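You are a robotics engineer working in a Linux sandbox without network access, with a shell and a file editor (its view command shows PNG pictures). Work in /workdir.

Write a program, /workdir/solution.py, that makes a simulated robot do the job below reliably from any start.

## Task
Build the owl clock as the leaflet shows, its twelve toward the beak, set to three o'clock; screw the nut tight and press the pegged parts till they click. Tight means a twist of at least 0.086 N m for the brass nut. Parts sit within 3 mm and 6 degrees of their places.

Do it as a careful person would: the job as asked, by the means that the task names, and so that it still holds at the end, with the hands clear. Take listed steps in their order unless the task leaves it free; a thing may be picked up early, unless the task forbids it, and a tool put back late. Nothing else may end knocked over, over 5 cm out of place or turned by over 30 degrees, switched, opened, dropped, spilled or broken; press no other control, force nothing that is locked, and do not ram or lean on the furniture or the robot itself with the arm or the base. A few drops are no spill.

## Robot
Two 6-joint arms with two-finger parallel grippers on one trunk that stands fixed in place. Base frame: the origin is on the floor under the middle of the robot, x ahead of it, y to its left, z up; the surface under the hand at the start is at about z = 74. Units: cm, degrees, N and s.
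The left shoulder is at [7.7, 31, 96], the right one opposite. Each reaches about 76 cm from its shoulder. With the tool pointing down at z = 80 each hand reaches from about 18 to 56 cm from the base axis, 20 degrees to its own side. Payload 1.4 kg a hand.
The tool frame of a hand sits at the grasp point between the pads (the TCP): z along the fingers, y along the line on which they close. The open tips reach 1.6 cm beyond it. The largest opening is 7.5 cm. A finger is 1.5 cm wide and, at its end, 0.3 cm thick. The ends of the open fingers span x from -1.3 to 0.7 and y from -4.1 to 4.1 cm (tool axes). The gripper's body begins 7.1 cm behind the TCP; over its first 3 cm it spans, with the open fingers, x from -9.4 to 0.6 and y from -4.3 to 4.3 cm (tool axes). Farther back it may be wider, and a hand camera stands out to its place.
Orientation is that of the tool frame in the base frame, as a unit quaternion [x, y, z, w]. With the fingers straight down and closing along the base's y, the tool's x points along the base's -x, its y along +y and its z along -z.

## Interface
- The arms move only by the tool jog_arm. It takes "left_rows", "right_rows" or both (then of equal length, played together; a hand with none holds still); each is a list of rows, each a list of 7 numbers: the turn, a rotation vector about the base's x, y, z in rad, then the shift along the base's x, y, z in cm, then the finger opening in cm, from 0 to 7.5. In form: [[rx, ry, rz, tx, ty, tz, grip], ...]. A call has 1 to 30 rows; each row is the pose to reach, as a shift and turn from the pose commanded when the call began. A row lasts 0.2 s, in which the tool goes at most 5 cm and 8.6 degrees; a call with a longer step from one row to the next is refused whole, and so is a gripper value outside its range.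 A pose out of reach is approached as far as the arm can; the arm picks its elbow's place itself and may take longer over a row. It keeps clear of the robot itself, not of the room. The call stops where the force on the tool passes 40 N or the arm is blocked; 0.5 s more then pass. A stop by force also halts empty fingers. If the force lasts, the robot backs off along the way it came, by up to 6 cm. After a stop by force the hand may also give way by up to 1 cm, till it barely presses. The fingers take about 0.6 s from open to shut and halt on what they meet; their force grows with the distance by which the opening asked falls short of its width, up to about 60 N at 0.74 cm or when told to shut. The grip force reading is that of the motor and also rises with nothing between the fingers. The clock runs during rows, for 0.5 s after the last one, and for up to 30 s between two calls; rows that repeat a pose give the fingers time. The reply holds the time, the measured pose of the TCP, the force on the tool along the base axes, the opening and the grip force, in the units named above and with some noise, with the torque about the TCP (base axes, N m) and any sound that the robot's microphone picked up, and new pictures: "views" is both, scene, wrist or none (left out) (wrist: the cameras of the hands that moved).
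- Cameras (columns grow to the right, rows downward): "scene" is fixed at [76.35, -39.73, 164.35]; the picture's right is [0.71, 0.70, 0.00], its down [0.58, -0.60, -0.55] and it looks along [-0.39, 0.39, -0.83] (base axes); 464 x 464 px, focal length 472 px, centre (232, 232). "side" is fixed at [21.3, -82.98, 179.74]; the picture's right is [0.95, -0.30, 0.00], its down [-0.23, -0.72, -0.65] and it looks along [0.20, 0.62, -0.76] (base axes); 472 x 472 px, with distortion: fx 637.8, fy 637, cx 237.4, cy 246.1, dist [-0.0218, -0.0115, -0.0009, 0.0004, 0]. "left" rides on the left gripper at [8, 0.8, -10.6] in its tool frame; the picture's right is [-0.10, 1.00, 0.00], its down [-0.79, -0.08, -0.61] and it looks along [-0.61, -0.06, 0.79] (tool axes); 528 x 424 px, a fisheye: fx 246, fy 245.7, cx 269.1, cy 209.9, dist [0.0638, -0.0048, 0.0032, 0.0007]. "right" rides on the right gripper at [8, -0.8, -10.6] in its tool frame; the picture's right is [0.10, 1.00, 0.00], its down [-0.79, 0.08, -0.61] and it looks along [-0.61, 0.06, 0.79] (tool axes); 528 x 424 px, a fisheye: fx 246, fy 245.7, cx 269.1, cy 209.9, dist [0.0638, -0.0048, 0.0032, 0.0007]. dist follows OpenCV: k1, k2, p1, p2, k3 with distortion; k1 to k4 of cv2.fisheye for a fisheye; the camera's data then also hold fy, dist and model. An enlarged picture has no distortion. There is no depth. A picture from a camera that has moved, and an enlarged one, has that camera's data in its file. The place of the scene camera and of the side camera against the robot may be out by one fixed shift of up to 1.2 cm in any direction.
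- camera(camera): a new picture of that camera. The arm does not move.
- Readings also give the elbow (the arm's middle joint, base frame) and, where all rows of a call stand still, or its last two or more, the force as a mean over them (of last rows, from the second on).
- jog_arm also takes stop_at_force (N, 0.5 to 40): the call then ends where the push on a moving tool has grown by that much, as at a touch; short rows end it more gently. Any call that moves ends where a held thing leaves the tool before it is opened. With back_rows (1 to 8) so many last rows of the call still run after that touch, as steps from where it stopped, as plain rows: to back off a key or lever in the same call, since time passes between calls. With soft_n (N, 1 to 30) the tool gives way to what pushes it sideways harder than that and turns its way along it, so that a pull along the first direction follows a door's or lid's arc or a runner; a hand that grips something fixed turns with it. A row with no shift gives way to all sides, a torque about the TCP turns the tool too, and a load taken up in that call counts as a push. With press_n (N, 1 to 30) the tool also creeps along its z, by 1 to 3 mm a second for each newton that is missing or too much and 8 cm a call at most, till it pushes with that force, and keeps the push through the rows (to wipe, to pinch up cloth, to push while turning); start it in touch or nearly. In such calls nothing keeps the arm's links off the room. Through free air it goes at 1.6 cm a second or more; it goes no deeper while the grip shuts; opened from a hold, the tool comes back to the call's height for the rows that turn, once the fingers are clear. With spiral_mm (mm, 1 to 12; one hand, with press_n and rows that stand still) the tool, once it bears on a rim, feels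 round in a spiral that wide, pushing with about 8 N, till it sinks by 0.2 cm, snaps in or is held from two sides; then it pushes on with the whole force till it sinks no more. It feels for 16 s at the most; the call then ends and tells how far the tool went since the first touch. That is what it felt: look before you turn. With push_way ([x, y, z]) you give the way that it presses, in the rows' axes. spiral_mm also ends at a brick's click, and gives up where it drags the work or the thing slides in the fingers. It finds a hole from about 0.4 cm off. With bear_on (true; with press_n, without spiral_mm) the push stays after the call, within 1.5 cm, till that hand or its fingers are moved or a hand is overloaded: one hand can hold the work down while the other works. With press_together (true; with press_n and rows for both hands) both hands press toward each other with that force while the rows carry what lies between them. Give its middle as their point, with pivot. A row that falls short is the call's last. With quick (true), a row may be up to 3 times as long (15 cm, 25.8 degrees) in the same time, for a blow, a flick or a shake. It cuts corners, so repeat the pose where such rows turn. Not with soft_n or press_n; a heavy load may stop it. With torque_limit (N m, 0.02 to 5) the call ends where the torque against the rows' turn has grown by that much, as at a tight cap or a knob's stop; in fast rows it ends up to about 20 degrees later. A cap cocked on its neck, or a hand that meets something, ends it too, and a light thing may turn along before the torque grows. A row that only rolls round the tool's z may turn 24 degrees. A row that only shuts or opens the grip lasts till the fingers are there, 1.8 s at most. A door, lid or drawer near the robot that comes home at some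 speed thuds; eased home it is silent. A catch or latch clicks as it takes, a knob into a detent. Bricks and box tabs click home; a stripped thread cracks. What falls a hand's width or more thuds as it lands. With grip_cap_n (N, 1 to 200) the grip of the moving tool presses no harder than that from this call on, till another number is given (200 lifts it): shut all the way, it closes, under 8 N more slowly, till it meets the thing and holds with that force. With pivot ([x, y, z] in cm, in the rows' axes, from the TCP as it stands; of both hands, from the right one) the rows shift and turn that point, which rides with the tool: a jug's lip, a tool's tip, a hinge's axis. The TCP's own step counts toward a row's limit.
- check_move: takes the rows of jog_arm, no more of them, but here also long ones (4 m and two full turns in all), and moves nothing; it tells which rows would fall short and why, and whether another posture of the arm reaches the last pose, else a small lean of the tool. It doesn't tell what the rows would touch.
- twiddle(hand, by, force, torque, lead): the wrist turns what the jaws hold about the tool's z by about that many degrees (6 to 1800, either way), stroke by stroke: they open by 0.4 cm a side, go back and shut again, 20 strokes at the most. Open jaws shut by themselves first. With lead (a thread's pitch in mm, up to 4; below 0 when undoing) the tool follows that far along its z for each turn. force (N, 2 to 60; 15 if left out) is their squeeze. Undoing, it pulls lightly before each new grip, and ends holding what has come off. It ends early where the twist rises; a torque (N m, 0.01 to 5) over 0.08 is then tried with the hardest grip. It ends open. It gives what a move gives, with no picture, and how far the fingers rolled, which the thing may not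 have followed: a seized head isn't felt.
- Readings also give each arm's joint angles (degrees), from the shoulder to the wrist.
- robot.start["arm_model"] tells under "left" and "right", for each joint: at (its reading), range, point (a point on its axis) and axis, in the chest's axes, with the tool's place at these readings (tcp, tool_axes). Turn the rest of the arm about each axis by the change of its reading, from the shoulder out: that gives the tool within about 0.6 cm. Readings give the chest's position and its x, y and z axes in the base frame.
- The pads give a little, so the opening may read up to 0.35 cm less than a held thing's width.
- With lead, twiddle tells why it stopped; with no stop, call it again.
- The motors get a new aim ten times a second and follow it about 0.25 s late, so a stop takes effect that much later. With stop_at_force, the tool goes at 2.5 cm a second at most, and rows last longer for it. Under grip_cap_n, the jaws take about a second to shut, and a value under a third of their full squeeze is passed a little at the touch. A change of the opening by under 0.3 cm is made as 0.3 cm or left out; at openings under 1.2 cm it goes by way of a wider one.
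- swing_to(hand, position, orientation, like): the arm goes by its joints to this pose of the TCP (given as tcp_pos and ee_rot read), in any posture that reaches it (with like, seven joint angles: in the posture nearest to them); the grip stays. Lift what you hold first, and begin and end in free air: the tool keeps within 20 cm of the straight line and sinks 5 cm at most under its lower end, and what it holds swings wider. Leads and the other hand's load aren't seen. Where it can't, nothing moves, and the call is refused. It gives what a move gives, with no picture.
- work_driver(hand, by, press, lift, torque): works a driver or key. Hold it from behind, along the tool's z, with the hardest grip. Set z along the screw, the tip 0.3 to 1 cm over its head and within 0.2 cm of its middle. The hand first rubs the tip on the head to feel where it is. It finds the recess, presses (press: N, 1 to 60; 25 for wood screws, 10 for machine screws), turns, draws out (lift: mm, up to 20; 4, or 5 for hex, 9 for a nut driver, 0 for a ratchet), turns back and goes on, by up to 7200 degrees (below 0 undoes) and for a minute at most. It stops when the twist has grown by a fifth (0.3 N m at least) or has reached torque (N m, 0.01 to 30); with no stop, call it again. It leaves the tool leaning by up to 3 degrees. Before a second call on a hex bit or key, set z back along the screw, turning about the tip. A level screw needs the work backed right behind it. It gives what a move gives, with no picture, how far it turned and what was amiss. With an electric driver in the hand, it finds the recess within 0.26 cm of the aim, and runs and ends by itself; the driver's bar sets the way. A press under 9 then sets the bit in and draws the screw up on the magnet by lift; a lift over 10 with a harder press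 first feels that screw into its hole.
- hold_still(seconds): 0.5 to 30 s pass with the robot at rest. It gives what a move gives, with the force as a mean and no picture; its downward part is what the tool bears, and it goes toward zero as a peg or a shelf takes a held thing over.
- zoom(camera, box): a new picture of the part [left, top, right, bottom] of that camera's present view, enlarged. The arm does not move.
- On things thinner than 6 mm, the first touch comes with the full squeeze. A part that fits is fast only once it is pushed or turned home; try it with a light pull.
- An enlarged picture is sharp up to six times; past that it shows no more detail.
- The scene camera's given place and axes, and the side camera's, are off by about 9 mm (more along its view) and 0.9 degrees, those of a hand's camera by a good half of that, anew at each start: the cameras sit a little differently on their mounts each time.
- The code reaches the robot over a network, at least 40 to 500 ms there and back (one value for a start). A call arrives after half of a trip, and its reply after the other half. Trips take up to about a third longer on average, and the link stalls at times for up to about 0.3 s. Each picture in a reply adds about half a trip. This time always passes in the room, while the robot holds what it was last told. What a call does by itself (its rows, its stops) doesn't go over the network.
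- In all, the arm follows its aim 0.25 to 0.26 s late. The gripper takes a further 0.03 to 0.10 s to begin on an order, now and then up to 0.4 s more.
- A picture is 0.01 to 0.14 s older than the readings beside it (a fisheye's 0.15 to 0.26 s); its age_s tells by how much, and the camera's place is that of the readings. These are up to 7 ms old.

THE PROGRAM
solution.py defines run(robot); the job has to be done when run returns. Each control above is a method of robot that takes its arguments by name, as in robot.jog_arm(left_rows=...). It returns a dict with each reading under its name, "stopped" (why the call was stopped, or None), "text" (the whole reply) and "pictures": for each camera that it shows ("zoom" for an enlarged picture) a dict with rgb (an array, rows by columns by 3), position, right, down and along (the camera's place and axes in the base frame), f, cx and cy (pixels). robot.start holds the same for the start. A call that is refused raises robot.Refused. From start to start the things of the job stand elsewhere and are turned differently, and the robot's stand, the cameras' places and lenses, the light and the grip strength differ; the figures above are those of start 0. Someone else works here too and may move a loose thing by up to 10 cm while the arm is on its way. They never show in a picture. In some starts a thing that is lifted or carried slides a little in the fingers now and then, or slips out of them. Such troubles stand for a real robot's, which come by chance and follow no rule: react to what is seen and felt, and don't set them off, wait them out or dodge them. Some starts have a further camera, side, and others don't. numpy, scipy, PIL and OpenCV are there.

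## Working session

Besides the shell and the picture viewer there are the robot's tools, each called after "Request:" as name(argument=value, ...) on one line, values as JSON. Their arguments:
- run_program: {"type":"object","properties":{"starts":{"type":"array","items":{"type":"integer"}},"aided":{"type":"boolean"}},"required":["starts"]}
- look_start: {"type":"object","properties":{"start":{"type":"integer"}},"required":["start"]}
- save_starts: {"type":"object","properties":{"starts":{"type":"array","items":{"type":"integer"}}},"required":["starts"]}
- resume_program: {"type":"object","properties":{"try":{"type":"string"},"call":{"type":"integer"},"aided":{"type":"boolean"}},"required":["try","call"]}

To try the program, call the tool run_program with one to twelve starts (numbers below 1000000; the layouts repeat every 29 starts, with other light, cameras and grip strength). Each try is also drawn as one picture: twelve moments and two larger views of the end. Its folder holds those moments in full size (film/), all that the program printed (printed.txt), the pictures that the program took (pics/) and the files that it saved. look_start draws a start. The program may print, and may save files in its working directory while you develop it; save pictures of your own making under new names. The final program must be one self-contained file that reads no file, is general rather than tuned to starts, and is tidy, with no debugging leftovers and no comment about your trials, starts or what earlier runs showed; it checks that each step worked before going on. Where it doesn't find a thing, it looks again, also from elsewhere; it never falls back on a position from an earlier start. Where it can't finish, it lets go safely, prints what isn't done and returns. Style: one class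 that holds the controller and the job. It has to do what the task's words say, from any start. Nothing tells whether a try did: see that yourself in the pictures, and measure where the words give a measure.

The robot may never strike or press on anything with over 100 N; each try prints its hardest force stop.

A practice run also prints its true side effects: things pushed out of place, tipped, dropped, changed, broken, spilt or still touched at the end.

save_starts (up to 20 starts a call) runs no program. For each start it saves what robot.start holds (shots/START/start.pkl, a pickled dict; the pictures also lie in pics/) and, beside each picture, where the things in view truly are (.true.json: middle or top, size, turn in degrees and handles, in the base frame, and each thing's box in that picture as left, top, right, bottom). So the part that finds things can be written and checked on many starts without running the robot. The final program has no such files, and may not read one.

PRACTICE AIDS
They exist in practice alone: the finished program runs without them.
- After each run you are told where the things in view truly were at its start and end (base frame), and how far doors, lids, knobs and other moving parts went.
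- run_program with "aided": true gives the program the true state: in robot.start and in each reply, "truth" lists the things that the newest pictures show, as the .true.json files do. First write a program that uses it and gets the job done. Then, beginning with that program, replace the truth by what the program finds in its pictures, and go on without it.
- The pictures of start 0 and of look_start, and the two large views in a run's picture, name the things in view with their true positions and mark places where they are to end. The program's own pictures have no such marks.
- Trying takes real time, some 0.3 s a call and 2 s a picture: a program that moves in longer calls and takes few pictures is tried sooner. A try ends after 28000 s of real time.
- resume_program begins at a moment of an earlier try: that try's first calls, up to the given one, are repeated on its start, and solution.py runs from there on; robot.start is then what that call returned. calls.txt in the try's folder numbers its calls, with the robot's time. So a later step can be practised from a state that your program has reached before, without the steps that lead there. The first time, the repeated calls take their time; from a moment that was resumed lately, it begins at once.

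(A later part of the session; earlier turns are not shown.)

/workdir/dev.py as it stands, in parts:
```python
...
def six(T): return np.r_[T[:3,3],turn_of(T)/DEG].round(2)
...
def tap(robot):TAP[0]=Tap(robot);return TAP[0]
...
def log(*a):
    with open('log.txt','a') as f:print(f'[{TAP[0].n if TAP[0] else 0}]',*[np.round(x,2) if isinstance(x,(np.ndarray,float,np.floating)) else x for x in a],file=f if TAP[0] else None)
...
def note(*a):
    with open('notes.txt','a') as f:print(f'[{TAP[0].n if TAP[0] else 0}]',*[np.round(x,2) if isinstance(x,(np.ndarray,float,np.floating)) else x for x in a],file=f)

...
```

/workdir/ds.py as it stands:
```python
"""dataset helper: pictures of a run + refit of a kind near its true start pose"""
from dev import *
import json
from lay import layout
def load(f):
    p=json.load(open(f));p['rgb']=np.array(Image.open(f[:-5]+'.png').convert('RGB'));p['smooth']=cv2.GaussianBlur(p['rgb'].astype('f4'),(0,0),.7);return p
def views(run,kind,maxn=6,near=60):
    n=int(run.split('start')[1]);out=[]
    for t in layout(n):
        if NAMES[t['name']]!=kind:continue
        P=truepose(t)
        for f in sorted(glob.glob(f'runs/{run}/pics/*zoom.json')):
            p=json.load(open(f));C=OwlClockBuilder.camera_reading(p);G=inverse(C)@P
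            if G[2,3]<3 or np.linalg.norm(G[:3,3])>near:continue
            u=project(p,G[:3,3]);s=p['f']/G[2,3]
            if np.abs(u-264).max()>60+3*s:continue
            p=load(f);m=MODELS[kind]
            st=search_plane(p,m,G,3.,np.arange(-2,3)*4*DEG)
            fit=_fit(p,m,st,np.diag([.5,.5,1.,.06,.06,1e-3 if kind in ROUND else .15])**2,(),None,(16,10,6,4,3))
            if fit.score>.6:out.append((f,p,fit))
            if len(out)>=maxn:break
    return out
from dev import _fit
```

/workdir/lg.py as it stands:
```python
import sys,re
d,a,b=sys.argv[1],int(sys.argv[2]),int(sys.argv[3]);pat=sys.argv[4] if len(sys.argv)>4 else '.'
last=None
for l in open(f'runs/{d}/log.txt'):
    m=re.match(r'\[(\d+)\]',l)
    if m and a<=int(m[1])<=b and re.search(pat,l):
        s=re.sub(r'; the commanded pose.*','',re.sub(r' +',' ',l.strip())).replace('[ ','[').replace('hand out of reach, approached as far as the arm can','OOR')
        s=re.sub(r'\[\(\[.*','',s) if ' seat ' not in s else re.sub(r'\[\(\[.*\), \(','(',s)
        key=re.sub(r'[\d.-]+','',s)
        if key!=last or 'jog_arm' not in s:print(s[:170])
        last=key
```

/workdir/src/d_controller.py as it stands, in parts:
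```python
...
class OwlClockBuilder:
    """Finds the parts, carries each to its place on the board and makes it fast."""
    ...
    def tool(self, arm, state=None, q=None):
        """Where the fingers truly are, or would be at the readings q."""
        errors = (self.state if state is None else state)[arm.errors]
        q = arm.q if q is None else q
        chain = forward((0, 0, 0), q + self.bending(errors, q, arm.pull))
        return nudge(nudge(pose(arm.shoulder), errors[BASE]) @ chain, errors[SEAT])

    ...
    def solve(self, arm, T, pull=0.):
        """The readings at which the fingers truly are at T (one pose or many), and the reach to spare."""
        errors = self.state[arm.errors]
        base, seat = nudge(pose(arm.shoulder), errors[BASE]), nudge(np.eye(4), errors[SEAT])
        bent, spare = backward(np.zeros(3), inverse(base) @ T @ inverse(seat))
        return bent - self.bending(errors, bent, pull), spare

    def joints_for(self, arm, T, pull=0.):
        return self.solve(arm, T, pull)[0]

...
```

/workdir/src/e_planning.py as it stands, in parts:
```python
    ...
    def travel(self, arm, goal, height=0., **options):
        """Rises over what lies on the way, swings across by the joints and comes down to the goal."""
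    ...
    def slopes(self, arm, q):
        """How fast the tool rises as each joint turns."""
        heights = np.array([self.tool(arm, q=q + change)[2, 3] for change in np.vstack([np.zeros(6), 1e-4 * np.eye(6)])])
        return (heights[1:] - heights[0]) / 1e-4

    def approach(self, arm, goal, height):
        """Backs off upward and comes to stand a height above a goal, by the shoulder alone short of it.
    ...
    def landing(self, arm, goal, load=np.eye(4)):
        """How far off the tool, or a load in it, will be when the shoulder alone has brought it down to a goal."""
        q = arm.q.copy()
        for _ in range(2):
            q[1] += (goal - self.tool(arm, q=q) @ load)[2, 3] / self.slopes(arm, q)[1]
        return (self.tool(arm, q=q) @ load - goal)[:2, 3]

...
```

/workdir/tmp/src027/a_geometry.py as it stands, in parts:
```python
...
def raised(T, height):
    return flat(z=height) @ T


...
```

```bash
cd /workdir && python3 lg.py 028_start4 120 175 | cut -c1-220; echo ....; python3 lg.py 028_start4 545 1000 | cut -c1-200
```

```text
[122] lifted [-0.01 0.07 -0.07 0.14 -0.08 -0.6 ] [-0.01 0.13 -0.08 0.42 0.08 -0.51] 0.72
[128] surprise board 153.73 [0.37 0.46 0.27 0.33 -0.16 -0.03]
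[142] dip wing 0 11 [-0.57 0.39] 0.37 0.89
[144] push 5 [-2. -0.6 9.5] 77.33
[145] push 9 [2.5 1.2 14. ] 77.19
[146] push 13 [0.3 0.2 17.4] 77.01
[147] jog_arm stopped in row 5 (right hand): the arm was blocked
[147] push 17 [-9.2 -4.2 0.6] 77.57
[149] SLID wing [0.3 -0.03 0.08 -1.53 -1.04 1.47] 0.19 0.74
[149] PRINT Trying again: the wing has not gone onto its peg.
[154] jog_arm None | right OOR: row 3 (row 3: joint 6 at its end (1 is at the shoulder); short by 0.3 cm and 6.0 degrees)
[158] plan wing right 0.0 20.17 [32.56 -21.12 160.67] [34. -20. -140.]
[166] gripped at [0.08 0.11 0.18 -1.04 0.52 0.53] gap 3.47 3.53
[169] lifted [0.01 -0.03 0.18 -0.38 0.34 1.39] [0.01 -0.05 0.16 -0.59 0.35 1.43] 0.93
....
[548] gripped at [-0.06 -0.2 -0.01 0.09 -0.1 -0.06] gap 5.13 5.1
[551] lifted [-0.02 -0.15 0.32 -0.1 0.21 -0.03] [-0.02 -0.18 0.3 0.34 0.24 -0.02] 0.82
[561] dip movement 0 1 [-0.03 -0.08] -0.07 0.24
[566] dip movement 1 0 [-0. 0.08] 0.17 0.28
[571] dip movement 2 0 [-0.01 -0.02] 0.2 0.56
[573] push 5 [6.5 -4.8 11.8] 77.3
[574] push 9 [1.9 -1. 14.5] 77.25
[575] push 13 [1.3 -1.5 17.5] 77.16
[576] push 17 [4.7 -2.8 21.9] 76.95
[577] push 21 [4.9 -2.6 26.7] 76.86
[578] push 25 [4.9 -3.1 29. ] 76.44
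[580] PRINT Trying again: the movement has not gone onto its peg.
[587] plan movement left 0.0 2.15 [39.75 -5.81 119.7 ] False
[590] tab [11.44 0.55 0.7 0.54]
[596] gripped at [-0.12 -0.11 0.03 -0.9 -0.05 0.16] gap 5.13 5.1
[599] lifted [0. -0.08 0.22 0.03 -0.66 0.27] [-0. -0.06 0.19 -0.37 -0.51 0.17] 0.9
[608] dip movement 0 1 [0.07 0.1 ] 0.46 0.46
[610] push 5 [-10.5 5.5 7.6] 77.34
[611] push 9 [4.4 -0.8 12.9] 77.23
[612] push 13 [-4.2 2.8 16.1] 77.15
[613] push 17 [0. -0.5 21.1] 77.07
[614] push 21 [0. 0.3 24.5] 76.84
[615] jog_arm stopped in row 5 (left hand): the arm was blocked (hand on something outside)
[615] push 25 [-0.3 0.3 4.5] 77.46
[621] seat movement 0.89 [-0.03 -0.03 0.02 -0.02 0.21 -0.39] 0.17 [([0.01, 0.02, 1.3, 0.0], 0)]
[628] jog_arm None | heard: snap
[635] seat movement 0.89 [0.05 0.04 -0.14 -0.11 0.03 0.59] 0.19 [([0.02, 0.02, 1.2, 1.0], 0)]
[635] DONE 9 movement 
[635] CHECKPOINT step9
[635] plan face left 0.0 3.14 [56.79 41.12 -101.95] [54. 42. -60.]
[644] gripped at [-0.17 -0.11 0.09 -0.13 0.14 0.04] gap 0.65 0.6
[647] lifted [0.17 0.1 0.14 -0.01 -0.32 -4.14] [0.18 0.11 0.14 0.28 -0.31 -4.14] 0.98
[654] plan face left 8.0 0.09 [54.08 41.94 -60.11] False
[661] gripped at [0.08 -0.14 0.03 -0.2 -0.02 0.4 ] gap 0.61 0.6
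[664] lifted [0. 0.14 0.1 -0.06 -0.19 0.09] [0. 0.14 0.1 0.15 -0.28 0.08] 0.98
[671] dip face 0 0 [-0. 0.07] 1.05 1.05
[672] slid [0.06 -0.01 0.05]
[677] seat face 0.97 [0.02 -0.06 0.13 0.11 -0.04 0.26] -0.02 [([0.05, 0.09, 2.8, 1.0], 0)]
[677] DONE 10 face 
[677] CHECKPOINT step10
[677] plan nut left 16.0 1.74 [44.39 37.02 0. ] False
[683] gripped at [-0.12 0.07 0.01 -0.04 -0.14 0.03] gap 2.24 2.4
[686] lifted [-0.22 0. 0.03 -0.1 0.15 0.06] [-0.22 -0. 0.02 -0.14 0.54 0.06] 0.66
[694] dip nut 0 1 [0.06 0.05] 0.54 0.54
[695] slid [-0.12 -0.06 -0.94]
[697] turned 0.57 -107.81 0.1 0 
[703] seat nut 0.64 [-0. -0.03 -0. 0.05 0.11 0. ] 0.57 [([0.05, 0.09, 3.7, 146.0], 0)]
[705] retake 3.77 [-0.03 -0.14 -0.02 0.39 0.01 -0.09] 
[707] turned 0.53 -144.95 0.08 0 
[714] seat nut 0.66 [0.01 -0.01 -0.01 -0.08 0.06 -0. ] 0.53 [([0.09, -0.01, 3.7, 0.0], 0)]
[716] retake 3.73 [0.16 -0.02 0.12 0.23 -0.05 0.13] 
[718] turned 0.49 -144.79 0.07 0 
[724] seat nut 0.68 [0.01 -0.01 -0. -0.01 0.05 -0. ] 0.49 [([0.09, -0.01, 3.7, -146.0], 0)]
[726] retake 3.69 [0.18 0.1 0.09 -0.08 0.06 0.26] 
[728] turned 0.44 -144.77 0.08 0 
[734] seat nut 0.62 [0.01 -0. 0.01 -0.18 -0.01 -0. ] 0.44 [([-0.0, -0.04, 3.6, 70.0], 0)]
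[735] retake 3.65 [0.18 0.04 0.12 -0. 0.12 0.19] 
[737] turned 0.41 -144.81 0.09 0 
[743] seat nut 0.62 [0.01 -0.04 -0.04 -0.05 0.04 0. ] 0.41 [([-0.0, -0.04, 3.6, -75.0], 0)]
[745] retake 3.59 [0.07 -0.03 0.04 0.12 0.09 0.09] 
[747] turned 0.35 -144.85 0.08 0 
[753] seat nut 0.63 [0. 0.01 0.01 -0.09 -0.01 0. ] 0.35 [([0.09, -0.01, 3.6, 141.0], 0)]
[754] retake 3.56 [0.19 0.15 0.42 -0.33 0.13 0.23] 
[756] turned 0.32 -144.87 0.09 0 
[761] surprise board 32.12 [0.32 -0.04 0.27 0.04 -0.38 0.16]
[762] surprise movement 113.26 [-0.37 -0.18 -0.01 0.21 0.31 -0.25]
[762] seat nut 0.6 [-0.05 0. -0.05 0.11 -0.77 -0. ] 0.32 [([0.09, -0.01, 3.5, -4.0], 0)]
[764] retake 3.5 [0.15 -0.03 0.12 0.06 0.05 0.15] 
[766] turned 0.26 -144.84 0.08 0 
[772] seat nut 0.64 [-0. 0.01 0.07 0.09 -0.17 -0. ] 0.26 [([-0.0, -0.04, 3.5, -149.0], 0)]
[776] retake 3.49 [0.22 0.04 0.39 -0.18 0.06 0.14] 
[778] turned 0.25 -145.01 0.14 0 
[784] seat nut 0.67 [-0. -0.01 0.02 0.03 -0.05 0. ] 0.25 [([-0.0, -0.04, 3.5, 65.0], 0)]
[785] retake 3.46 [0.13 0.02 0.15 0. 0.11 0.04] 
[787] turned 0.22 -145.06 0.12 0 
[793] seat nut 0.65 [-0. -0.05 -0.07 -0.05 -0.19 -0. ] 0.22 [([-0.07, -0.04, 3.4, -81.0], 0)]
[794] retake 3.39 [0.16 0.12 0.31 -0.3 0.21 0.1 ] 
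[796] turned 0.15 -144.98 0.11 0 
[803] seat nut 0.72 [-0.02 0.03 0.07 0.08 -0.09 -0. ] 0.15 [([-0.0, -0.04, 3.4, 136.0], 0)]
[805] retake 3.37 [0.11 0.04 0.12 0.05 -0.1 0.14] 
[807] turned 0.13 -144.95 0.14 0 
[813] seat nut 0.71 [-0.02 0.02 0.05 0.09 -0.13 -0. ] 0.13 [([-0.0, -0.04, 3.3, -8.0], 0)]
[816] retake 3.35 [0.22 -0.06 0.27 0.01 -0.04 0.08] 
[818] turned 0.11 -144.9 0.08 0 
[824] seat nut 0.69 [-0.01 0.03 0.03 -0.03 -0.1 -0. ] 0.11 [([-0.07, -0.04, 3.3, -153.0], 0)]
[826] retake 3.32 [0.08 0.04 0.29 -0.06 0.17 0.01] 
[828] turned 0.08 -145.01 0.14 0 
[834] seat nut 0.68 [-0.01 0.02 0.02 0.08 -0.09 -0. ] 0.08 [([-0.07, -0.04, 3.3, 61.0], 0)]
[836] retake 3.29 [0.13 -0.14 0.21 0.1 -0.08 0.12] 
[838] turned 0.07 -78.05 0.09 0 
[839] turned 0.07 -15.0 0.13 0 
[840] turned 0.06 -15.0 0.1 0 
[841] turned 0.06 -15.0 0.1 0 
[842] turned 0.05 -15.0 0.11 0 
[843] turned 0.05 -8.61 0.09 0 
[848] surprise board 101.68 [-0.38 0.07 -0.52 -0.19 0.61 0.21]
[849] seat nut 0.06 [-0.01 0.02 -0. -0.03 -0.16 -0. ] 0.05 [([-0.07, -0.04, 3.2, -85.0], 0)]
[849] PRINT Trying again: the nut does not show on the shaft.
[852] surprise board 57.04 [0.27 -0.07 0.35 -0. -0.47 -0.11]
[853] seat nut 0.68 [-0.01 0.01 0.01 0.06 -0.04 -0. ] 0.05 [([-0.07, -0.04, 3.2, -85.0], 0)]
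[855] retake 3.26 [0.13 0.18 0.15 -0.02 0.02 0.11] 
[857] turned 0.05 -15.0 0.11 0 
[858] turned 0.05 -15.0 0.09 0 
[859] turned 0.04 -15.0 0.11 0 
[860] turned 0.04 -15.0 0.11 0 
[861] turned 0.04 -15.0 0.1 0 
[862] turned 0.03 -15.0 0.34 1 
[863] turned 0.03 -5.0 0.3 2 
[866] DONE 11 nut 
[866] CHECKPOINT step11
[866] plan hour left 16.0 2.78 [37.56 39.02 -32.14] False
[873] gripped at [-0.18 -0.05 0.04 0. -0.04 -0.24] gap 1.46 1.57
[876] lifted [-0. -0.1 0.08 0.06 -0.05 0.3 ] [0.01 -0.04 0.03 0.51 -0.12 0.35] 0.99
[883] dip hour 0 0 [-0.01 -0. ] 0.97 0.97
[884] slid [-0.02 0.01 -0.16]
[886] jog_arm None | heard: snap
[886] push 5 [-4.1 2.4 8.5] 79.83
[891] seat hour 0.76 [0.01 0. 0.02 0.22 -0.06 -0. ] 0.09 [([0.01, -0.04, 4.1, -89.0], 0)]
[891] DONE 12 hour 
[891] CHECKPOINT step12
[891] plan minute left 0.0 1.8 [51.79 27.01 -80.75] False
[898] gripped at [-0. -0.1 0.08 0.2 -0.01 0.02] gap 1.5 1.57
[901] lifted [0.01 0.01 0.13 -0.01 0.02 0.81] [-0. 0.03 0.1 0.59 0.17 0.77] 0.91
[912] dip minute 0 3 [-0.03 -0.02] -0.01 0.04
[916] dip minute 1 0 [0.02 -0.02] 0.6 0.6
[917] slid [0.04 -0.01 -0.15]
[919] push 5 [-5.4 3.7 7.4] 80.54
[920] jog_arm None | heard: snap
[920] push 9 [-5.3 2.7 12.8] 80.37
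[925] seat minute 0.92 [0.03 -0.01 0.09 -0.1 0.02 0.35] 0.04 [([0.03, -0.06, 5.0, 1.0], 0)]
[925] DONE 13 minute 
[925] CHECKPOINT step13
[925] plan cap left 16.0 3.0 [41.44 23.43 -0. ] False
[931] gripped at [-0.1 0.06 0.05 -0.06 0.15 -0.24] gap 1.19 1.29
[934] lifted [-0.16 0. 0.08 -0.07 -0.18 -0.23] [-0.17 -0. 0.09 0. -0.15 -0.23] 1.0
[946] dip cap 0 4 [-0.06 -0.03] -0.08 0.02
[952] dip cap 1 1 [0.02 0.06] -0.05 -0.0
[958] dip cap 2 1 [0.12 -0.04] -0.02 0.03
[962] dip cap 3 0 [-0.03 0.04] 0.4 0.4
[964] push 5 [-2.3 1. 8.2] 81.57
[965] push 9 [-5.5 3.3 11.6] 81.47
[966] push 13 [1.7 0.5 16.8] 81.37
[967] jog_arm None | heard: snap
[967] push 17 [-1.8 1.9 20.1] 81.17
[972] seat cap 0.94 [-0.04 0. 0.17 -0.3 0.01 -0. ] -0.0 [([-0.0, -0.04, 5.8, -85.0], 0)]
[972] DONE 14 cap 
[972] CHECKPOINT step14
[972] PRINT The owl clock is built.
[974] PRINT END {'wing': [[1.2, 1.0], [1.2, 1.0]], 'foot': [[1.2, 0.0], [1.2, 0.0]], 'beak': [[1.2, 1.0]], 'eye': [[1.2, 8.0], [1.2, 85.0]], 'pupil': [[2.1, 116.0], [2.1,
```

```bash
cd /workdir && python3 lg.py 028_start4 60 125 | cut -c1-200; awk -F'[][]' '$2>=122 && $2<=143' runs/028_start4/notes.txt | cut -c1-150; awk -F'[][]' '$2>=756 && $2<=764' runs/028_start4/notes.txt | cut -c1-150;  awk -F'[][]' '$2>=843 && $2<=856' runs/028_start4/notes.txt | cut -c1-150; ls runs/028_start4/fits | grep -E '^(012[4-9]|076[0-2]|084[6-9]|085[0-3])' | tr '\n' ' '; sed -n 844,853p runs/028_start4/calls.txt
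```

```text
[70] blob [38.08 39.83] 4.8 False hour 1.0 True [37.96 39.07 73.74 0.15 0.21 -32.79]
[71] blob [38.7 60.79] 33.8 False movement 0.86 True [38.88 60.99 73.86 -0.67 -0.58 -166.31]
[71] tab [6.58 2. 0.26 0.27]
[72] blob [44.59 37.01] 5.3 False nut 0.76 True [44.8 37.03 73.88 0.05 0.12 -0. ]
[73] blob [41.59 23.45] 1.7 False cap 1.0 True [41.76 23.39 73.81 -0.06 -0.06 -0. ]
[74] blob [52.29 27.05] 5.0 False minute 1.0 True [52.17 26.88 73.86 0.12 0.08 -81.5 ]
[75] blob [57.53 40.95] 146.4 False face 0.96 True [57.22 41.01 74. 0.23 -0.09 -102.62]
[77] SURVEY board:0.7/-0 beak:0.5/0 foot:0.5/0 pupil:0.5/0 eye:0.5/0 wing:0.4/0 foot:0.3/-0 pupil:0.2/0 eye:0.8/0 wing:0.7/-0 hour:0.5/-0 movement:0.4/0 nut:0.5/0 cap:0.6
[77] CHECKPOINT survey
[77] working cost 149.6
[77] after shift 34.14 [-3.93 -1.05 0. 0. 0. -24. ] 32.0
[85] gripped at [0.06 -0.09 0. 0.14 0.02 0.04] gap 6.09 6.04
[88] board shifted [-1.18 -1.34 0.06 -0.83 2.01 -3.09] [0.15 -0.23 -0.03 -1.19 2.13 0.9 ]
[92] plan wing right 8.0 17.65 [51.32 -12.74 106.6 ] [52. -14. -160.]
[100] gripped at [0.16 -0. 0.09 0. 0.15 0.19] gap 3.47 3.53
[103] lifted [-0. -0.1 0.08 -0.13 0.1 -0.11] [-0. -0.11 0.08 -0.41 0.09 -0.13] 0.92
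[110] plan wing right 39.0 14.6 [51.93 -13.89 -160.54] False
[119] gripped at [-0.06 0.03 -0.02 -0.08 0.06 0.08] gap 3.43 3.53
[122] lifted [-0.01 0.07 -0.07 0.14 -0.08 -0.6 ] [-0.01 0.13 -0.08 0.42 0.08 -0.51] 0.72
[126] look [0.79, None] [-0.    0.06 -0.01  0.27  0.1   0.15]
[127] approach [ 0.05  0.48 -0.04  0.99 -0.17  0.22] [0.22 0.23]
[129] look [0.84, None] [ 0.03  0.08  0.08  0.45 -1.53  0.93]
[130] approach [-0.04  2.94 -7.5   3.68 -0.25  0.04] [-0.79 -0.36]
[131] approach [-0.1   0.72 -2.66  1.75 -0.06 -0.05] [-0.42 -0.31]
[132] approach [ 0.08  0.95 -3.35  1.85 -0.08 -0.22] [-0.61 -0.19]
[133] approach [ 0.08 -1.31 -0.92 -0.53 -0.18 -0.02] [-0.94 -0.3 ]
[134] approach [-0.02  1.49 -4.18  2.26 -0.   -0.1 ] [-0.56 -0.31]
[135] approach [-0.03 -0.05 -1.79  0.78 -0.11 -0.08] [-0.61 -0.31]
[136] approach [-0.05 -0.58 -0.73 -0.17  0.39  0.12] [-0.64 -0.49]
[137] approach [-0.   -0.15 -1.25  0.15  0.31  0.02] [-0.67 -0.42]
[138] approach [ 0.    0.48 -2.31  1.31  0.01 -0.09] [-0.54 -0.27]
[139] approach [ 0.03  0.13 -1.54  0.79  0.21 -0.18] [-0.54 -0.3 ]
[140] approach [-0.08  0.58 -2.2   1.02  0.11  0.12] [-0.56 -0.39]
[760] approach [-0.03  0.16 -0.07 -0.03  0.    0.06] [-0.05 -0.  ]
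[763] approach [-0.04  0.57 -0.97  0.58  0.08  0.02] [-0.09 -0.02]
[764] down [0.05 0.11 0.16]
[847] approach [ 0.02 -0.6   0.43 -0.18  0.02  0.01] [ 0.05 -0.01]
[851] approach [ 0.01  0.3  -0.74  0.44 -0.03  0.07] [-0.06  0.05]
[855] down [ 0.19 -0.07  0.18]
0125_board.jpg 0126_board.jpg 0126_wing.jpg 0126_wing.pkl 0128_board.jpg 0129_board.jpg 0129_board.pkl 0129_wing.jpg 0129_wing.pkl 0761_board.jpg 0762_fingers.jpg 0762_fingers.pkl 0762_shaft.jpg 0848_board.jpg 0849_fingers.jpg 0849_fingers.pkl 0849_shaft.jpg 0849_shaft.pkl 0852_board.jpg 0853_fingers.jpg 0853_shaft.jpg 844 1669.8 s jog_arm
845 1670.9 s jog_arm
846 1677.5 s jog_arm
847 1680.5 s jog_arm
848 1680.6 s camera
849 1681.0 s zoom
850 1682.7 s jog_arm
851 1685.5 s jog_arm
852 1685.7 s camera
853 1686.0 s zoom
```

```bash
cd /workdir && python3 lg.py 028_start12 0 1000 'PRINT|nut|turned|retake|face|hour|surprise' | cut -c1-170 | tail -75
```

```text
[37] blob [31.22 18.71] 6.5 False minute 0.92 True [30.9 17.99 73.79 -0.28 0. -31.04]
[70] blob [33.11 37.33] 5.2 False nut 0.7 True [33.13 37.35 73.94 -0.05 -0.45 -0. ]
[71] blob [40.39 51.6 ] 5.1 False hour 1.0 True [41.18 52.27 74.07 -0.2 -0.15 134.58]
[74] blob [53.63 37.24] 145.3 False face 0.98 True [53.1 37.34 74.03 0.23 -0.09 -154.44]
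[76] SURVEY board:0.9/-0 pupil:0.8/0 foot:0.8/1 pupil:0.8/0 wing:0.9/-0 beak:1.0/0 foot:0.9/-0 minute:1.0/0 eye:0.9/0 eye:0.9/0 wing:0.9/1 nut:1.0/0 hour:1.1/0 movement:1
[468] plan face left 0.0 0.89 [52.93 37.27 -154.52] False
[486] dip face 0 0 [0.05 -0.02] 1.09 1.09
[492] seat face 0.97 [0.01 0.03 0.06 0.01 -0.01 0.11] 0.05 [([0.13, 0.05, 2.8, 1.0], 0)]
[492] DONE 10 face 
[492] plan nut left 8.0 0.27 [32.9 37.28 -0. ] False
[509] dip nut 0 1 [0.06 -0.05] 0.72 0.72
[513] turned 0.43 -206.29 0.09 0 
[520] seat nut 0.9 [0.03 0.01 0.12 -0.04 0.38 0. ] 0.43 [([0.03, 0.05, 3.7, 20.0], 0)]
[521] retake 3.68 [-0.03 -0.1 -0.04 0.14 0.13 -0.15] 
[524] turned 0.42 -220.09 0.06 0 
[531] seat nut 0.91 [-0. 0.03 0.09 -0.26 0.04 -0. ] 0.42 [([0.03, 0.05, 3.7, 161.0], 0)]
[533] retake 3.65 [-0.05 -0.01 0.09 0.08 0.09 -0.11] 
[536] turned 0.39 -220.06 0.12 0 
[543] seat nut 0.9 [-0.01 0.03 0.06 -0.26 0.03 -0. ] 0.39 [([-0.07, 0.05, 3.6, -60.0], 0)]
[544] retake 3.62 [-0.04 0.21 0.31 -0.49 -0.05 0.1 ] 
[547] turned 0.36 -220.05 0.06 0 
[554] seat nut 0.9 [0. 0.03 0.04 -0.18 0.07 0. ] 0.36 [([0.03, 0.05, 3.5, 80.0], 0)]
[556] retake 3.57 [0.01 -0.06 -0.05 0.15 0.15 -0.03] 
[559] turned 0.31 -220.07 0.11 0 
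[566] seat nut 0.94 [0. 0.02 0.03 -0.19 0.09 -0. ] 0.31 [([0.03, 0.05, 3.5, -139.0], 0)]
[567] retake 3.53 [-0.03 0.03 0.25 -0.3 -0.09 0.06] 
[570] turned 0.26 -220.0 0.08 0 
[577] seat nut 0.93 [0.01 0.02 0.03 -0.21 0.09 0. ] 0.27 [([0.03, 0.05, 3.4, 1.0], 0)]
[579] retake 3.48 [-0.01 -0.05 0.42 -0.34 -0.11 0.03] 
[582] turned 0.22 -219.98 0.07 0 
[589] seat nut 0.94 [-0. 0.03 0.01 -0.27 0.05 -0. ] 0.21 [([0.03, 0.05, 3.4, 140.0], 0)]
[591] retake 3.42 [0.08 -0.12 0.06 0.19 0.08 -0.11] 
[594] turned 0.16 -219.98 0.11 0 
[601] seat nut 0.94 [-0. 0.02 0. -0.28 0.05 -0. ] 0.16 [([0.03, 0.05, 3.3, -79.0], 0)]
[603] retake 3.36 [0.11 0. 0.32 -0.11 -0.02 0.06] 
[606] turned 0.1 -219.96 0.11 0 
[613] seat nut 0.94 [-0.01 0.02 0.01 -0.28 0.01 -0. ] 0.1 [([0.03, 0.05, 3.3, 60.0], 0)]
[614] retake 3.3 [0.08 0.13 0.02 -0.13 -0.05 0.03] 
[616] turned 0.07 -114.45 0.06 0 
[617] turned 0.07 -15.0 0.07 0 
[618] turned 0.06 -15.0 0.11 0 
[619] turned 0.06 -15.0 0.09 0 
[620] turned 0.05 -15.0 0.04 0 
[621] turned 0.05 -15.0 0.11 0 
[622] turned 0.05 -15.0 0.32 1 
[623] turned 0.04 -5.0 0.39 2 
[626] DONE 11 nut 
[626] plan hour left 0.0 4.02 [40.96 52.14 134.6 ] False
[646] dip hour 0 2 [0. 0.06] 0.54 0.54
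[670] seat hour 0.74 [0.02 -0.02 -0.78 -0.07 -0.03 -2.81] 0.9 [([0.05, -0.0, 4.1, -93.0], 0)]
[670] DONE 12 hour 
[670] plan minute left 0.0 0.59 [30.04 17.54 -30.53] False
[692] dip minute 0 6 [-0.02 -0.08] 0.73 0.73
[701] seat minute 0.89 [-0.02 -0.01 0.13 -0.06 -0.08 -0.32] 0.01 [([0.07, -0.02, 5.0, 0.0], 0)]
[701] DONE 13 minute 
[732] PRINT The owl clock is built.
[734] PRINT END {'wing': [[1.2, 0.0], [1.2, 0.0]], 'foot': [[1.2, 0.0], [1.2, 0.0]], 'beak': [[1.2, 0.0]], 'eye': [[1.2, -10.0], [1.2, -54.0]], 'pupil': [[2.1, -74.0], [2
```

```bash
cd /workdir && cat > solution.py <<'EOF'
import sys
sys.path.insert(0,'/workdir')
from dev import *
def run(robot):
    j=OwlClockBuilder(tap(robot));arm=j.arms[0]
    for bend in (40,28,22,17,13):
        q3=bend*DEG+ELBOW_BEND;q2=(74-bend/2)*DEG
        q=np.array([0,q2,q3,(180-24)*DEG-q2-q3,90*DEG,0])
        goal=j.tool(arm,q=q)
        log('bend',bend,q/DEG,six(goal),j.solve(arm,goal)[1])
        j.travel(arm,raised(goal,1.),hold=1)
        for k in range(5):
            t=j.reply['time_s']
            j.approach(arm,goal,.5);a=arm.q.copy();t=j.reply['time_s']-t
            want=j.joints_for(arm,goal,WAYS);want[1]+=.5/j.slopes(arm,want)[1]
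            j.note(j.robot.hold_still(seconds=.6))
            log('  miss',(want-a)/DEG,'later',(arm.q-a)/DEG,'landing',j.landing(arm,goal),'t',t)
EOF
cat ed.py; cat exp.py | head -30
```

```text
def sub(p,*pairs):
    s=open(p).read()
    for a,b in pairs:
        assert a in s,(p,a)
        s=s.replace(a,b,1)
    open(p,'w').write(s)
def between(p,a,b,new):
    s=open(p).read();i=s.index(a);k=s.index(b,i) if b else len(s)
    open(p,'w').write(s[:i]+new+s[k:])
from dev import *
def setup(robot):
    j=OwlClockBuilder(tap(robot));L,R=j.arms
    for t in robot.start['truth']:j.add_thing(NAMES[t['name']],truepose(t)@flat(z=74-t['foot_top_z'][0]))
    j.board=B=j.named('board')[0];j.steps=leaflet_steps()
    for arm in (R,L):
        s=1 if arm is L else -1;j.use(arm)
        j.travel(arm,upright(36,s*35,90));j.calibrate_camera(arm)
        c=flat(0,-12*(s<0))@j.place(B)@flat(0,4)
        for dx,dy,z,yaw,lean in[(0,0,88,0,8),(-2,3,84,-50,0),(-2,-3,84,50,0),(2,0,86,0,20),(-4,-4,82,-100,0),(-4,4,86,90,-8),(-6,0,81,10,8)]:
            az=np.arctan2(c[1,3]-s*30,c[0,3]-6);G=upright(c[0,3]+dx,c[1,3]+dy,z,az+yaw*DEG,lean*DEG)
            if j.room(arm,G)<0:continue
            j.travel(arm,G,hold=1);f=j.measure(arm,j.snap(arm),B,span=2.5 if z==88 else 0)
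            if not f:log('board fit failed')
    return j
def fetch(j,job):
    part=min([p for p in j.named(job.kind) if not p.done],key=lambda p:j.plan(job,p).cost)
    for k in range(4):
        p=j.plan(job,part);log('plan',job.kind,p.arm.hand,p.grasp.heading/DEG,p.grasp.lean/DEG,p.cost,None if p.spot is None else six(p.spot))
        if not j.pick(p.arm,part,p.grasp):raise RuntimeError('pick failed')
        if p.spot is None:return p,part
        log('laid',bool(j.lay_down(p.arm,p.spot)))
def offset(j,arm,goal):
    "held part relative to its goal: world shift, rotation"
    P=j.place(arm.holds);return np.r_[(P-goal)[:3,3],turn_of(P@inverse(goal))/DEG]
def look(j,arm,job,goal):
    part=arm.holds;base=j.board if job.top<6 else j.named('movement')[0]
    a=j.measure(arm,j.snap(arm),j.board)
    pic=j.snap(arm,np.vstack([j.bounds(part,1),apply(goal,stack(circle(2.5),0))]))
    b=j.measure_held(arm,pic,HELD_SPREAD);c=j.measure(arm,pic,base)
```

Request:
run_program(starts=[11])

```text
start 11: the program ran to its end; ended at 121 s after 56 calls; force stops 0; side effects: none; picture: runs/029_start11/film.png
truly, at the start (base frame, cm): owl board middle [49.0, 5.0, 75.4], turned -90.0 degrees; clock face middle [47.4, 29.1, 74.7], turned -104.0 degrees; eye disc middle [69.6, 15.1, 74.4], turned 124.0 degrees; eye disc middle [69.9, -39.2, 74.4], turned 160.0 degrees; clock movement middle [44.4, 51.6, 76.6], turned 43.0 degrees; brass nut middle [32.6, 21.0, 74.4], turned -132.0 degrees; hour hand middle [34.5, 42.2, 74.4], turned 38.0 degrees; minute hand middle [57.8, 28.1, 74.4], turned 14.0 degrees; centre cap middle [73.8, 23.6, 74.5], turned 147.0 degrees; owl wing middle [52.2, -14.0, 74.4], turned -76.0 degrees; owl pupil middle [37.6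, -21.1, 74.7], turned -175.0 degrees; owl foot middle [42.8, -11.1, 74.5], turned -72.0 degrees; owl wing middle [55.1, -27.9, 74.4], turned 44.0 degrees; owl pupil middle [66.3, -16.9, 74.7], turned 91.0 degrees; owl foot middle [37.4, -32.0, 74.5], turned 144.0 degrees; owl beak middle [41.3, -39.2, 74.6], turned -111.0 degrees
truly, at the end (base frame, cm): owl board middle [49.0, 5.0, 75.4], turned -90.0 degrees; clock face middle [47.4, 29.1, 74.7], turned -104.0 degrees; eye disc middle [69.6, 15.1, 74.4], turned 124.0 degrees; eye disc middle [69.9, -39.2, 74.4], turned 160.0 degrees; clock movement middle [44.4, 51.6, 76.6], turned 43.0 degrees; brass nut middle [32.6, 21.0, 74.4], turned -132.0 degrees; hour hand middle [34.5, 42.2, 74.4], turned 38.0 degrees; minute hand middle [57.8, 28.1, 74.4], turned 14.0 degrees; centre cap middle [73.8, 23.6, 74.5], turned 147.0 degrees; owl wing middle [52.2, -14.0, 74.4], turned -76.0 degrees; owl pupil middle [37.6, -21.1, 74.7], turned -175.0 degrees; owl foot middle [42.8, -11.1, 74.5], turned -72.0 degrees; owl wing middle [55.1, -27.9, 74.4], turned 44.0 degrees; owl pupil middle [66.3, -16.9, 74.7], turned 91.0 degrees; owl foot middle [37.4, -32.0, 74.5], turned 144.0 degrees; owl beak middle [41.3, -39.2, 74.6], turned -111.0 degrees
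```

```bash
cd /workdir && cut -c1-190 runs/029_start11/log.txt
```

```text
[0] bend 40 [ 0.   54.   53.76 48.24 90.    0.  ] [ 60.18  30.    85.99   0.   156.23   0.  ] 3.11
[4]   miss [-0.04  0.35 -0.27 -0.22  0.24  0.12] later [-0.01 -0.01  0.06 -0.03  0.   -0.  ] landing [-0.19 -0.09] t 3.1
[6]   miss [ 0.    0.01 -0.04 -0.03  0.03  0.02] later [ 0.01  0.01 -0.01 -0.01 -0.    0.  ] landing [-0.02 -0.02] t 3.2
[8]   miss [-0.01 -0.46  0.43 -0.52 -0.07  0.02] later [ 0.02 -0.02  0.05 -0.25  0.09  0.  ] landing [0.03 0.02] t 3.1
[10]   miss [-0.12  0.33 -0.13 -0.17  0.04  0.02] later [ 0.   -0.03  0.06 -0.02 -0.    0.  ] landing [-0.12 -0.13] t 3.1
[12]   miss [-0.03  0.57 -1.12  0.52  0.04  0.22] later [-0.01  0.01 -0.01 -0.01  0.   -0.  ] landing [-0.17 -0.02] t 3.0
[12] bend 28 [ 0.   60.   41.76 54.24 90.    0.  ] [ 61.74  30.15  86.41  -0.2  156.16  -0.12] 1.53
[15]   miss [-0.04  0.   -0.03 -0.07  0.01 -0.  ] later [-0.02 -0.01 -0.    0.    0.01 -0.  ] landing [-0.04 -0.04] t 3.0
[17]   miss [-0.2  -0.11 -0.22  0.35 -0.2  -0.  ] later [-0.01  0.01  0.   -0.1   0.   -0.  ] landing [ 0.11 -0.14] t 3.0
[19]   miss [ 0.02 -0.74  0.97 -0.64 -0.    0.  ] later [-0.   -0.   -0.01 -0.01 -0.    0.  ] landing [0.04 0.02] t 3.0
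[21]   miss [ 0.17  0.46 -1.64  0.64  0.11  0.1 ] later [ 0.   -0.   -0.01 -0.01 -0.   -0.  ] landing [-0.24  0.14] t 3.0
[23]   miss [ 0.05 -0.35  0.94 -0.78  0.09  0.2 ] later [ 0.04 -0.01  0.01 -0.08  0.09  0.  ] landing [0.   0.02] t 3.0
[23] bend 22 [ 0.   63.   35.76 57.24 90.    0.  ] [ 62.31  30.16  86.51  -0.21 156.16  -0.11] 0.95
[26]   miss [-0.11 -0.55  1.75 -0.86 -0.2  -0.1 ] later [-0.    0.08 -0.41 -0.01  0.   -0.  ] landing [ 0.26 -0.06] t 3.3
[28]   miss [-0.01  0.86 -1.55  0.74  0.    0.1 ] later [ 0.01 -0.   -0.01 -0.01 -0.    0.  ] landing [-0.14 -0.01] t 3.1
[30]   miss [ 0.01 -0.58 -0.34  0.29  0.2  -0.1 ] later [-0.01 -0.02  0.23 -0.04  0.   -0.  ] landing [-0.03 -0.05] t 3.1
[32]   miss [-0.11 -0.25  0.16 -0.05  0.   -0.2 ] later [-0.    0.01  0.02 -0.07  0.   -0.  ] landing [ 0.05 -0.13] t 3.0
[34]   miss [ 0.1   0.36 -0.13  0.17  0.    0.2 ] later [0. 0. 0. 0. 0. 0.] landing [0.03 0.11] t 3.0
[34] bend 17 [ 0.   65.5  30.76 59.74 90.    0.  ] [ 62.69  30.16  86.57  -0.21 156.16  -0.11] 0.57
[37]   miss [-0.01  0.6  -0.54  0.43  0.    0.1 ] later [-0.    0.03 -0.06  0.04  0.    0.  ] landing [0.03 0.  ] t 3.1
[39]   miss [ 0.14 -0.61 -0.05 -0.08  0.09  0.  ] later [ 0.   -0.04  0.1  -0.17 -0.    0.  ] landing [-0.    0.12] t 3.1
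[41]   miss [-0.09  0.16  0.65  0.34  0.1  -0.1 ] later [ 0.01 -0.02 -0.12  0.09  0.2   0.  ] landing [ 0.31 -0.08] t 3.1
[43]   miss [ 0.04 -0.14  0.17 -0.24 -0.11  0.1 ] later [-0.   -0.   -0.01 -0.01 -0.   -0.  ] landing [-0.04  0.08] t 3.1
[45]   miss [ 0.06  0.27 -0.92  0.56  0.01 -0.  ] later [ 0.    0.01 -0.22 -0.03 -0.    0.  ] landing [0.05 0.05] t 3.1
[45] bend 13 [ 0.   67.5  26.76 61.74 90.    0.  ] [ 62.93  30.16  86.59  -0.21 156.16  -0.11] 0.33
[48]   miss [-0.03  0.55 -1.04  0.56 -0.09 -0.  ] later [-0.    0.02 -0.06  0.04  0.   -0.  ] landing [-0.04 -0.01] t 3.1
[50]   miss [-0.01 -0.26 -1.95  1.06  0.   -0.1 ] later [ 0.02  0.01 -0.01 -0.02 -0.01  0.  ] landing [-0.06 -0.04] t 3.4
[52]   miss [-0.03 -1.64  2.23 -1.3   0.01 -0.  ] later [-0.04 -0.02  0.88 -0.42  0.01 -0.  ] landing [-0.02 -0.03] t 3.1
[54]   miss [ 0.08  0.15 -0.46 -0.17  0.01 -0.  ] later [ 0.   -0.   -0.01 -0.01 -0.    0.  ] landing [-0.18  0.08] t 3.1
[56]   miss [ 0.01  0.6  -0.23  0.04  0.1   0.2 ] later [ 0.    0.02  0.   -0.01  0.   -0.  ] landing [-0.04 -0.  ] t 3.1
```

```bash
cd /workdir && ls runs/028_start12/pics | sed -n '330,345p'; cat same.py; cat runs/028_start12/pics/$(ls runs/028_start12/pics | grep left.json | tail -1); for r in 027_start3 027_start7 028_start9 028_start12 028_start4; do grep END runs/$r/printed.txt | sed 's/.*movement/movement/' ; done;  for r in 027_start3 027_start7 028_start9; do python3 lg.py $r 0 2000 'turned|DONE 1[01]' | tail -7 | cut -c1-100; done
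```

```text
465_zoom.png
467_left.json
467_left.png
468_zoom.json
468_zoom.png
470_left.json
470_left.png
471_zoom.json
471_zoom.png
483_left.json
483_left.png
484_zoom.json
484_zoom.png
486_zoom.json
486_zoom.png
488_zoom.json
"""same.py run callA callB : zoom pictures between two calls in one fixed view"""
from ds import *
run,a,b=sys.argv[1],int(sys.argv[2]),int(sys.argv[3]);half=float(sys.argv[4]) if len(sys.argv)>4 else .3
calls=[l.split() for l in open(f'runs/{run}/calls.txt') if l[0].isdigit()]
zooms=[int(c[0]) for c in calls if c[-1]=='zoom'];files=sorted(glob.glob(f'runs/{run}/pics/*zoom.json'),key=lambda f:int(os.path.basename(f).split('_')[0]))
print(len(zooms),len(files));out=[]
for n,f in zip(zooms,files):
    if a<=n<=b:
        p=load(f);F=200/half;k=F/p['f'];c=(200-F*.0,200-F*.0)
        im=cv2.warpAffine(p['rgb'],np.array([[k,0,c[0]-k*p['cx']],[0,k,c[1]-k*p['cy']]]),(400,400),flags=cv2.INTER_CUBIC)
        im=(255*(im/255)**.6).astype('u1')
        for y in range(0,400,50):im[y,::4]=(255,255,0)
        for x in range(0,400,50):im[::4,x]=(255,255,0)
        cv2.putText(im,str(n),(5,20),0,.6,(255,0,0),2);out.append(im)
while len(out)%4:out.append(out[0]*0)
Image.fromarray(np.vstack([np.hstack(out[i:i+4]) for i in range(0,len(out),4)])).save('tmp/m.png')
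{"position": [43.17, -6.7, 94.63], "right": [-0.9272, 0.3745, -0.0111], "down": [0.2863, 0.7276, 0.6234], "along": [0.2415, 0.5748, -0.7819], "f": 246.0, "cx": 269.1, "cy": 209.9, "fy": 245.7, "dist": [0.0638, -0.0048, 0.0032, 0.0007], "model": "fisheye", "age_s": 0.213}movement': [[1.2, 0.0]], 'face': [[2.8, -1.0]], 'nut': [[3.2, -138.0]], 'hour': [[4.1, -91.0]], 'minute': [[5.0, -1.0]], 'cap': [[5.8, -61.0]]}
movement': [[1.2, 0.0]], 'face': [[2.8, 1.0]], 'nut': [[3.2, 170.0]], 'hour': [[4.1, -90.0]], 'minute': [[5.0, 0.0]], 'cap': [[5.8, 160.0]]}
movement': [[1.2, 0.0]], 'face': [[2.8, 0.0]], 'nut': [[3.2, 159.0]], 'hour': [[4.1, -92.0]], 'minute': [[5.0, 0.0]], 'cap': [[5.8, 81.0]]}
movement': [[1.2, 1.0]], 'face': [[2.8, -4.0]], 'nut': [[3.2, -142.0]], 'hour': [[4.1, -93.0]], 'minute': [[5.0, 0.0]], 'cap': [[5.8, 171.0]]}
movement': [[1.2, 1.0]], 'face': [[2.8, -6.0]], 'nut': [[3.2, -173.0]], 'hour': [[4.1, -89.0]], 'minute': [[5.0, 1.0]], 'cap': [[5.8, -85.0]]}
[617] turned 0.03 -15.0 0.05 0 
[618] turned 0.03 -15.0 0.06 0 
[619] turned 0.02 -15.0 0.03 0 
[620] turned 0.02 -15.0 0.1 0 
[621] turned 0.02 -15.0 0.2 1 
[622] turned 0.02 -5.0 0.24 2 
[625] DONE 11 nut 
[734] turned 0.03 -15.0 0.03 0 
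[735] turned 0.03 -15.0 0.06 0 
[736] turned 0.02 -15.0 0.09 0 
[737] turned 0.02 -15.0 0.08 0 
[738] turned 0.02 -15.0 0.25 1 
[739] turned 0.02 -5.0 0.24 2 
[742] DONE 11 nut 
[789] turned 0.03 -15.0 0.18 0 
[790] turned 0.03 -15.0 0.2 1 
[791] turned 0.03 -5.0 0.15 0 
[792] turned 0.03 -14.08 0.18 0 
[804] turned 0.03 -15.0 0.26 1 
[805] turned 0.02 -5.0 0.3 2 
[808] DONE 11 nut 
```

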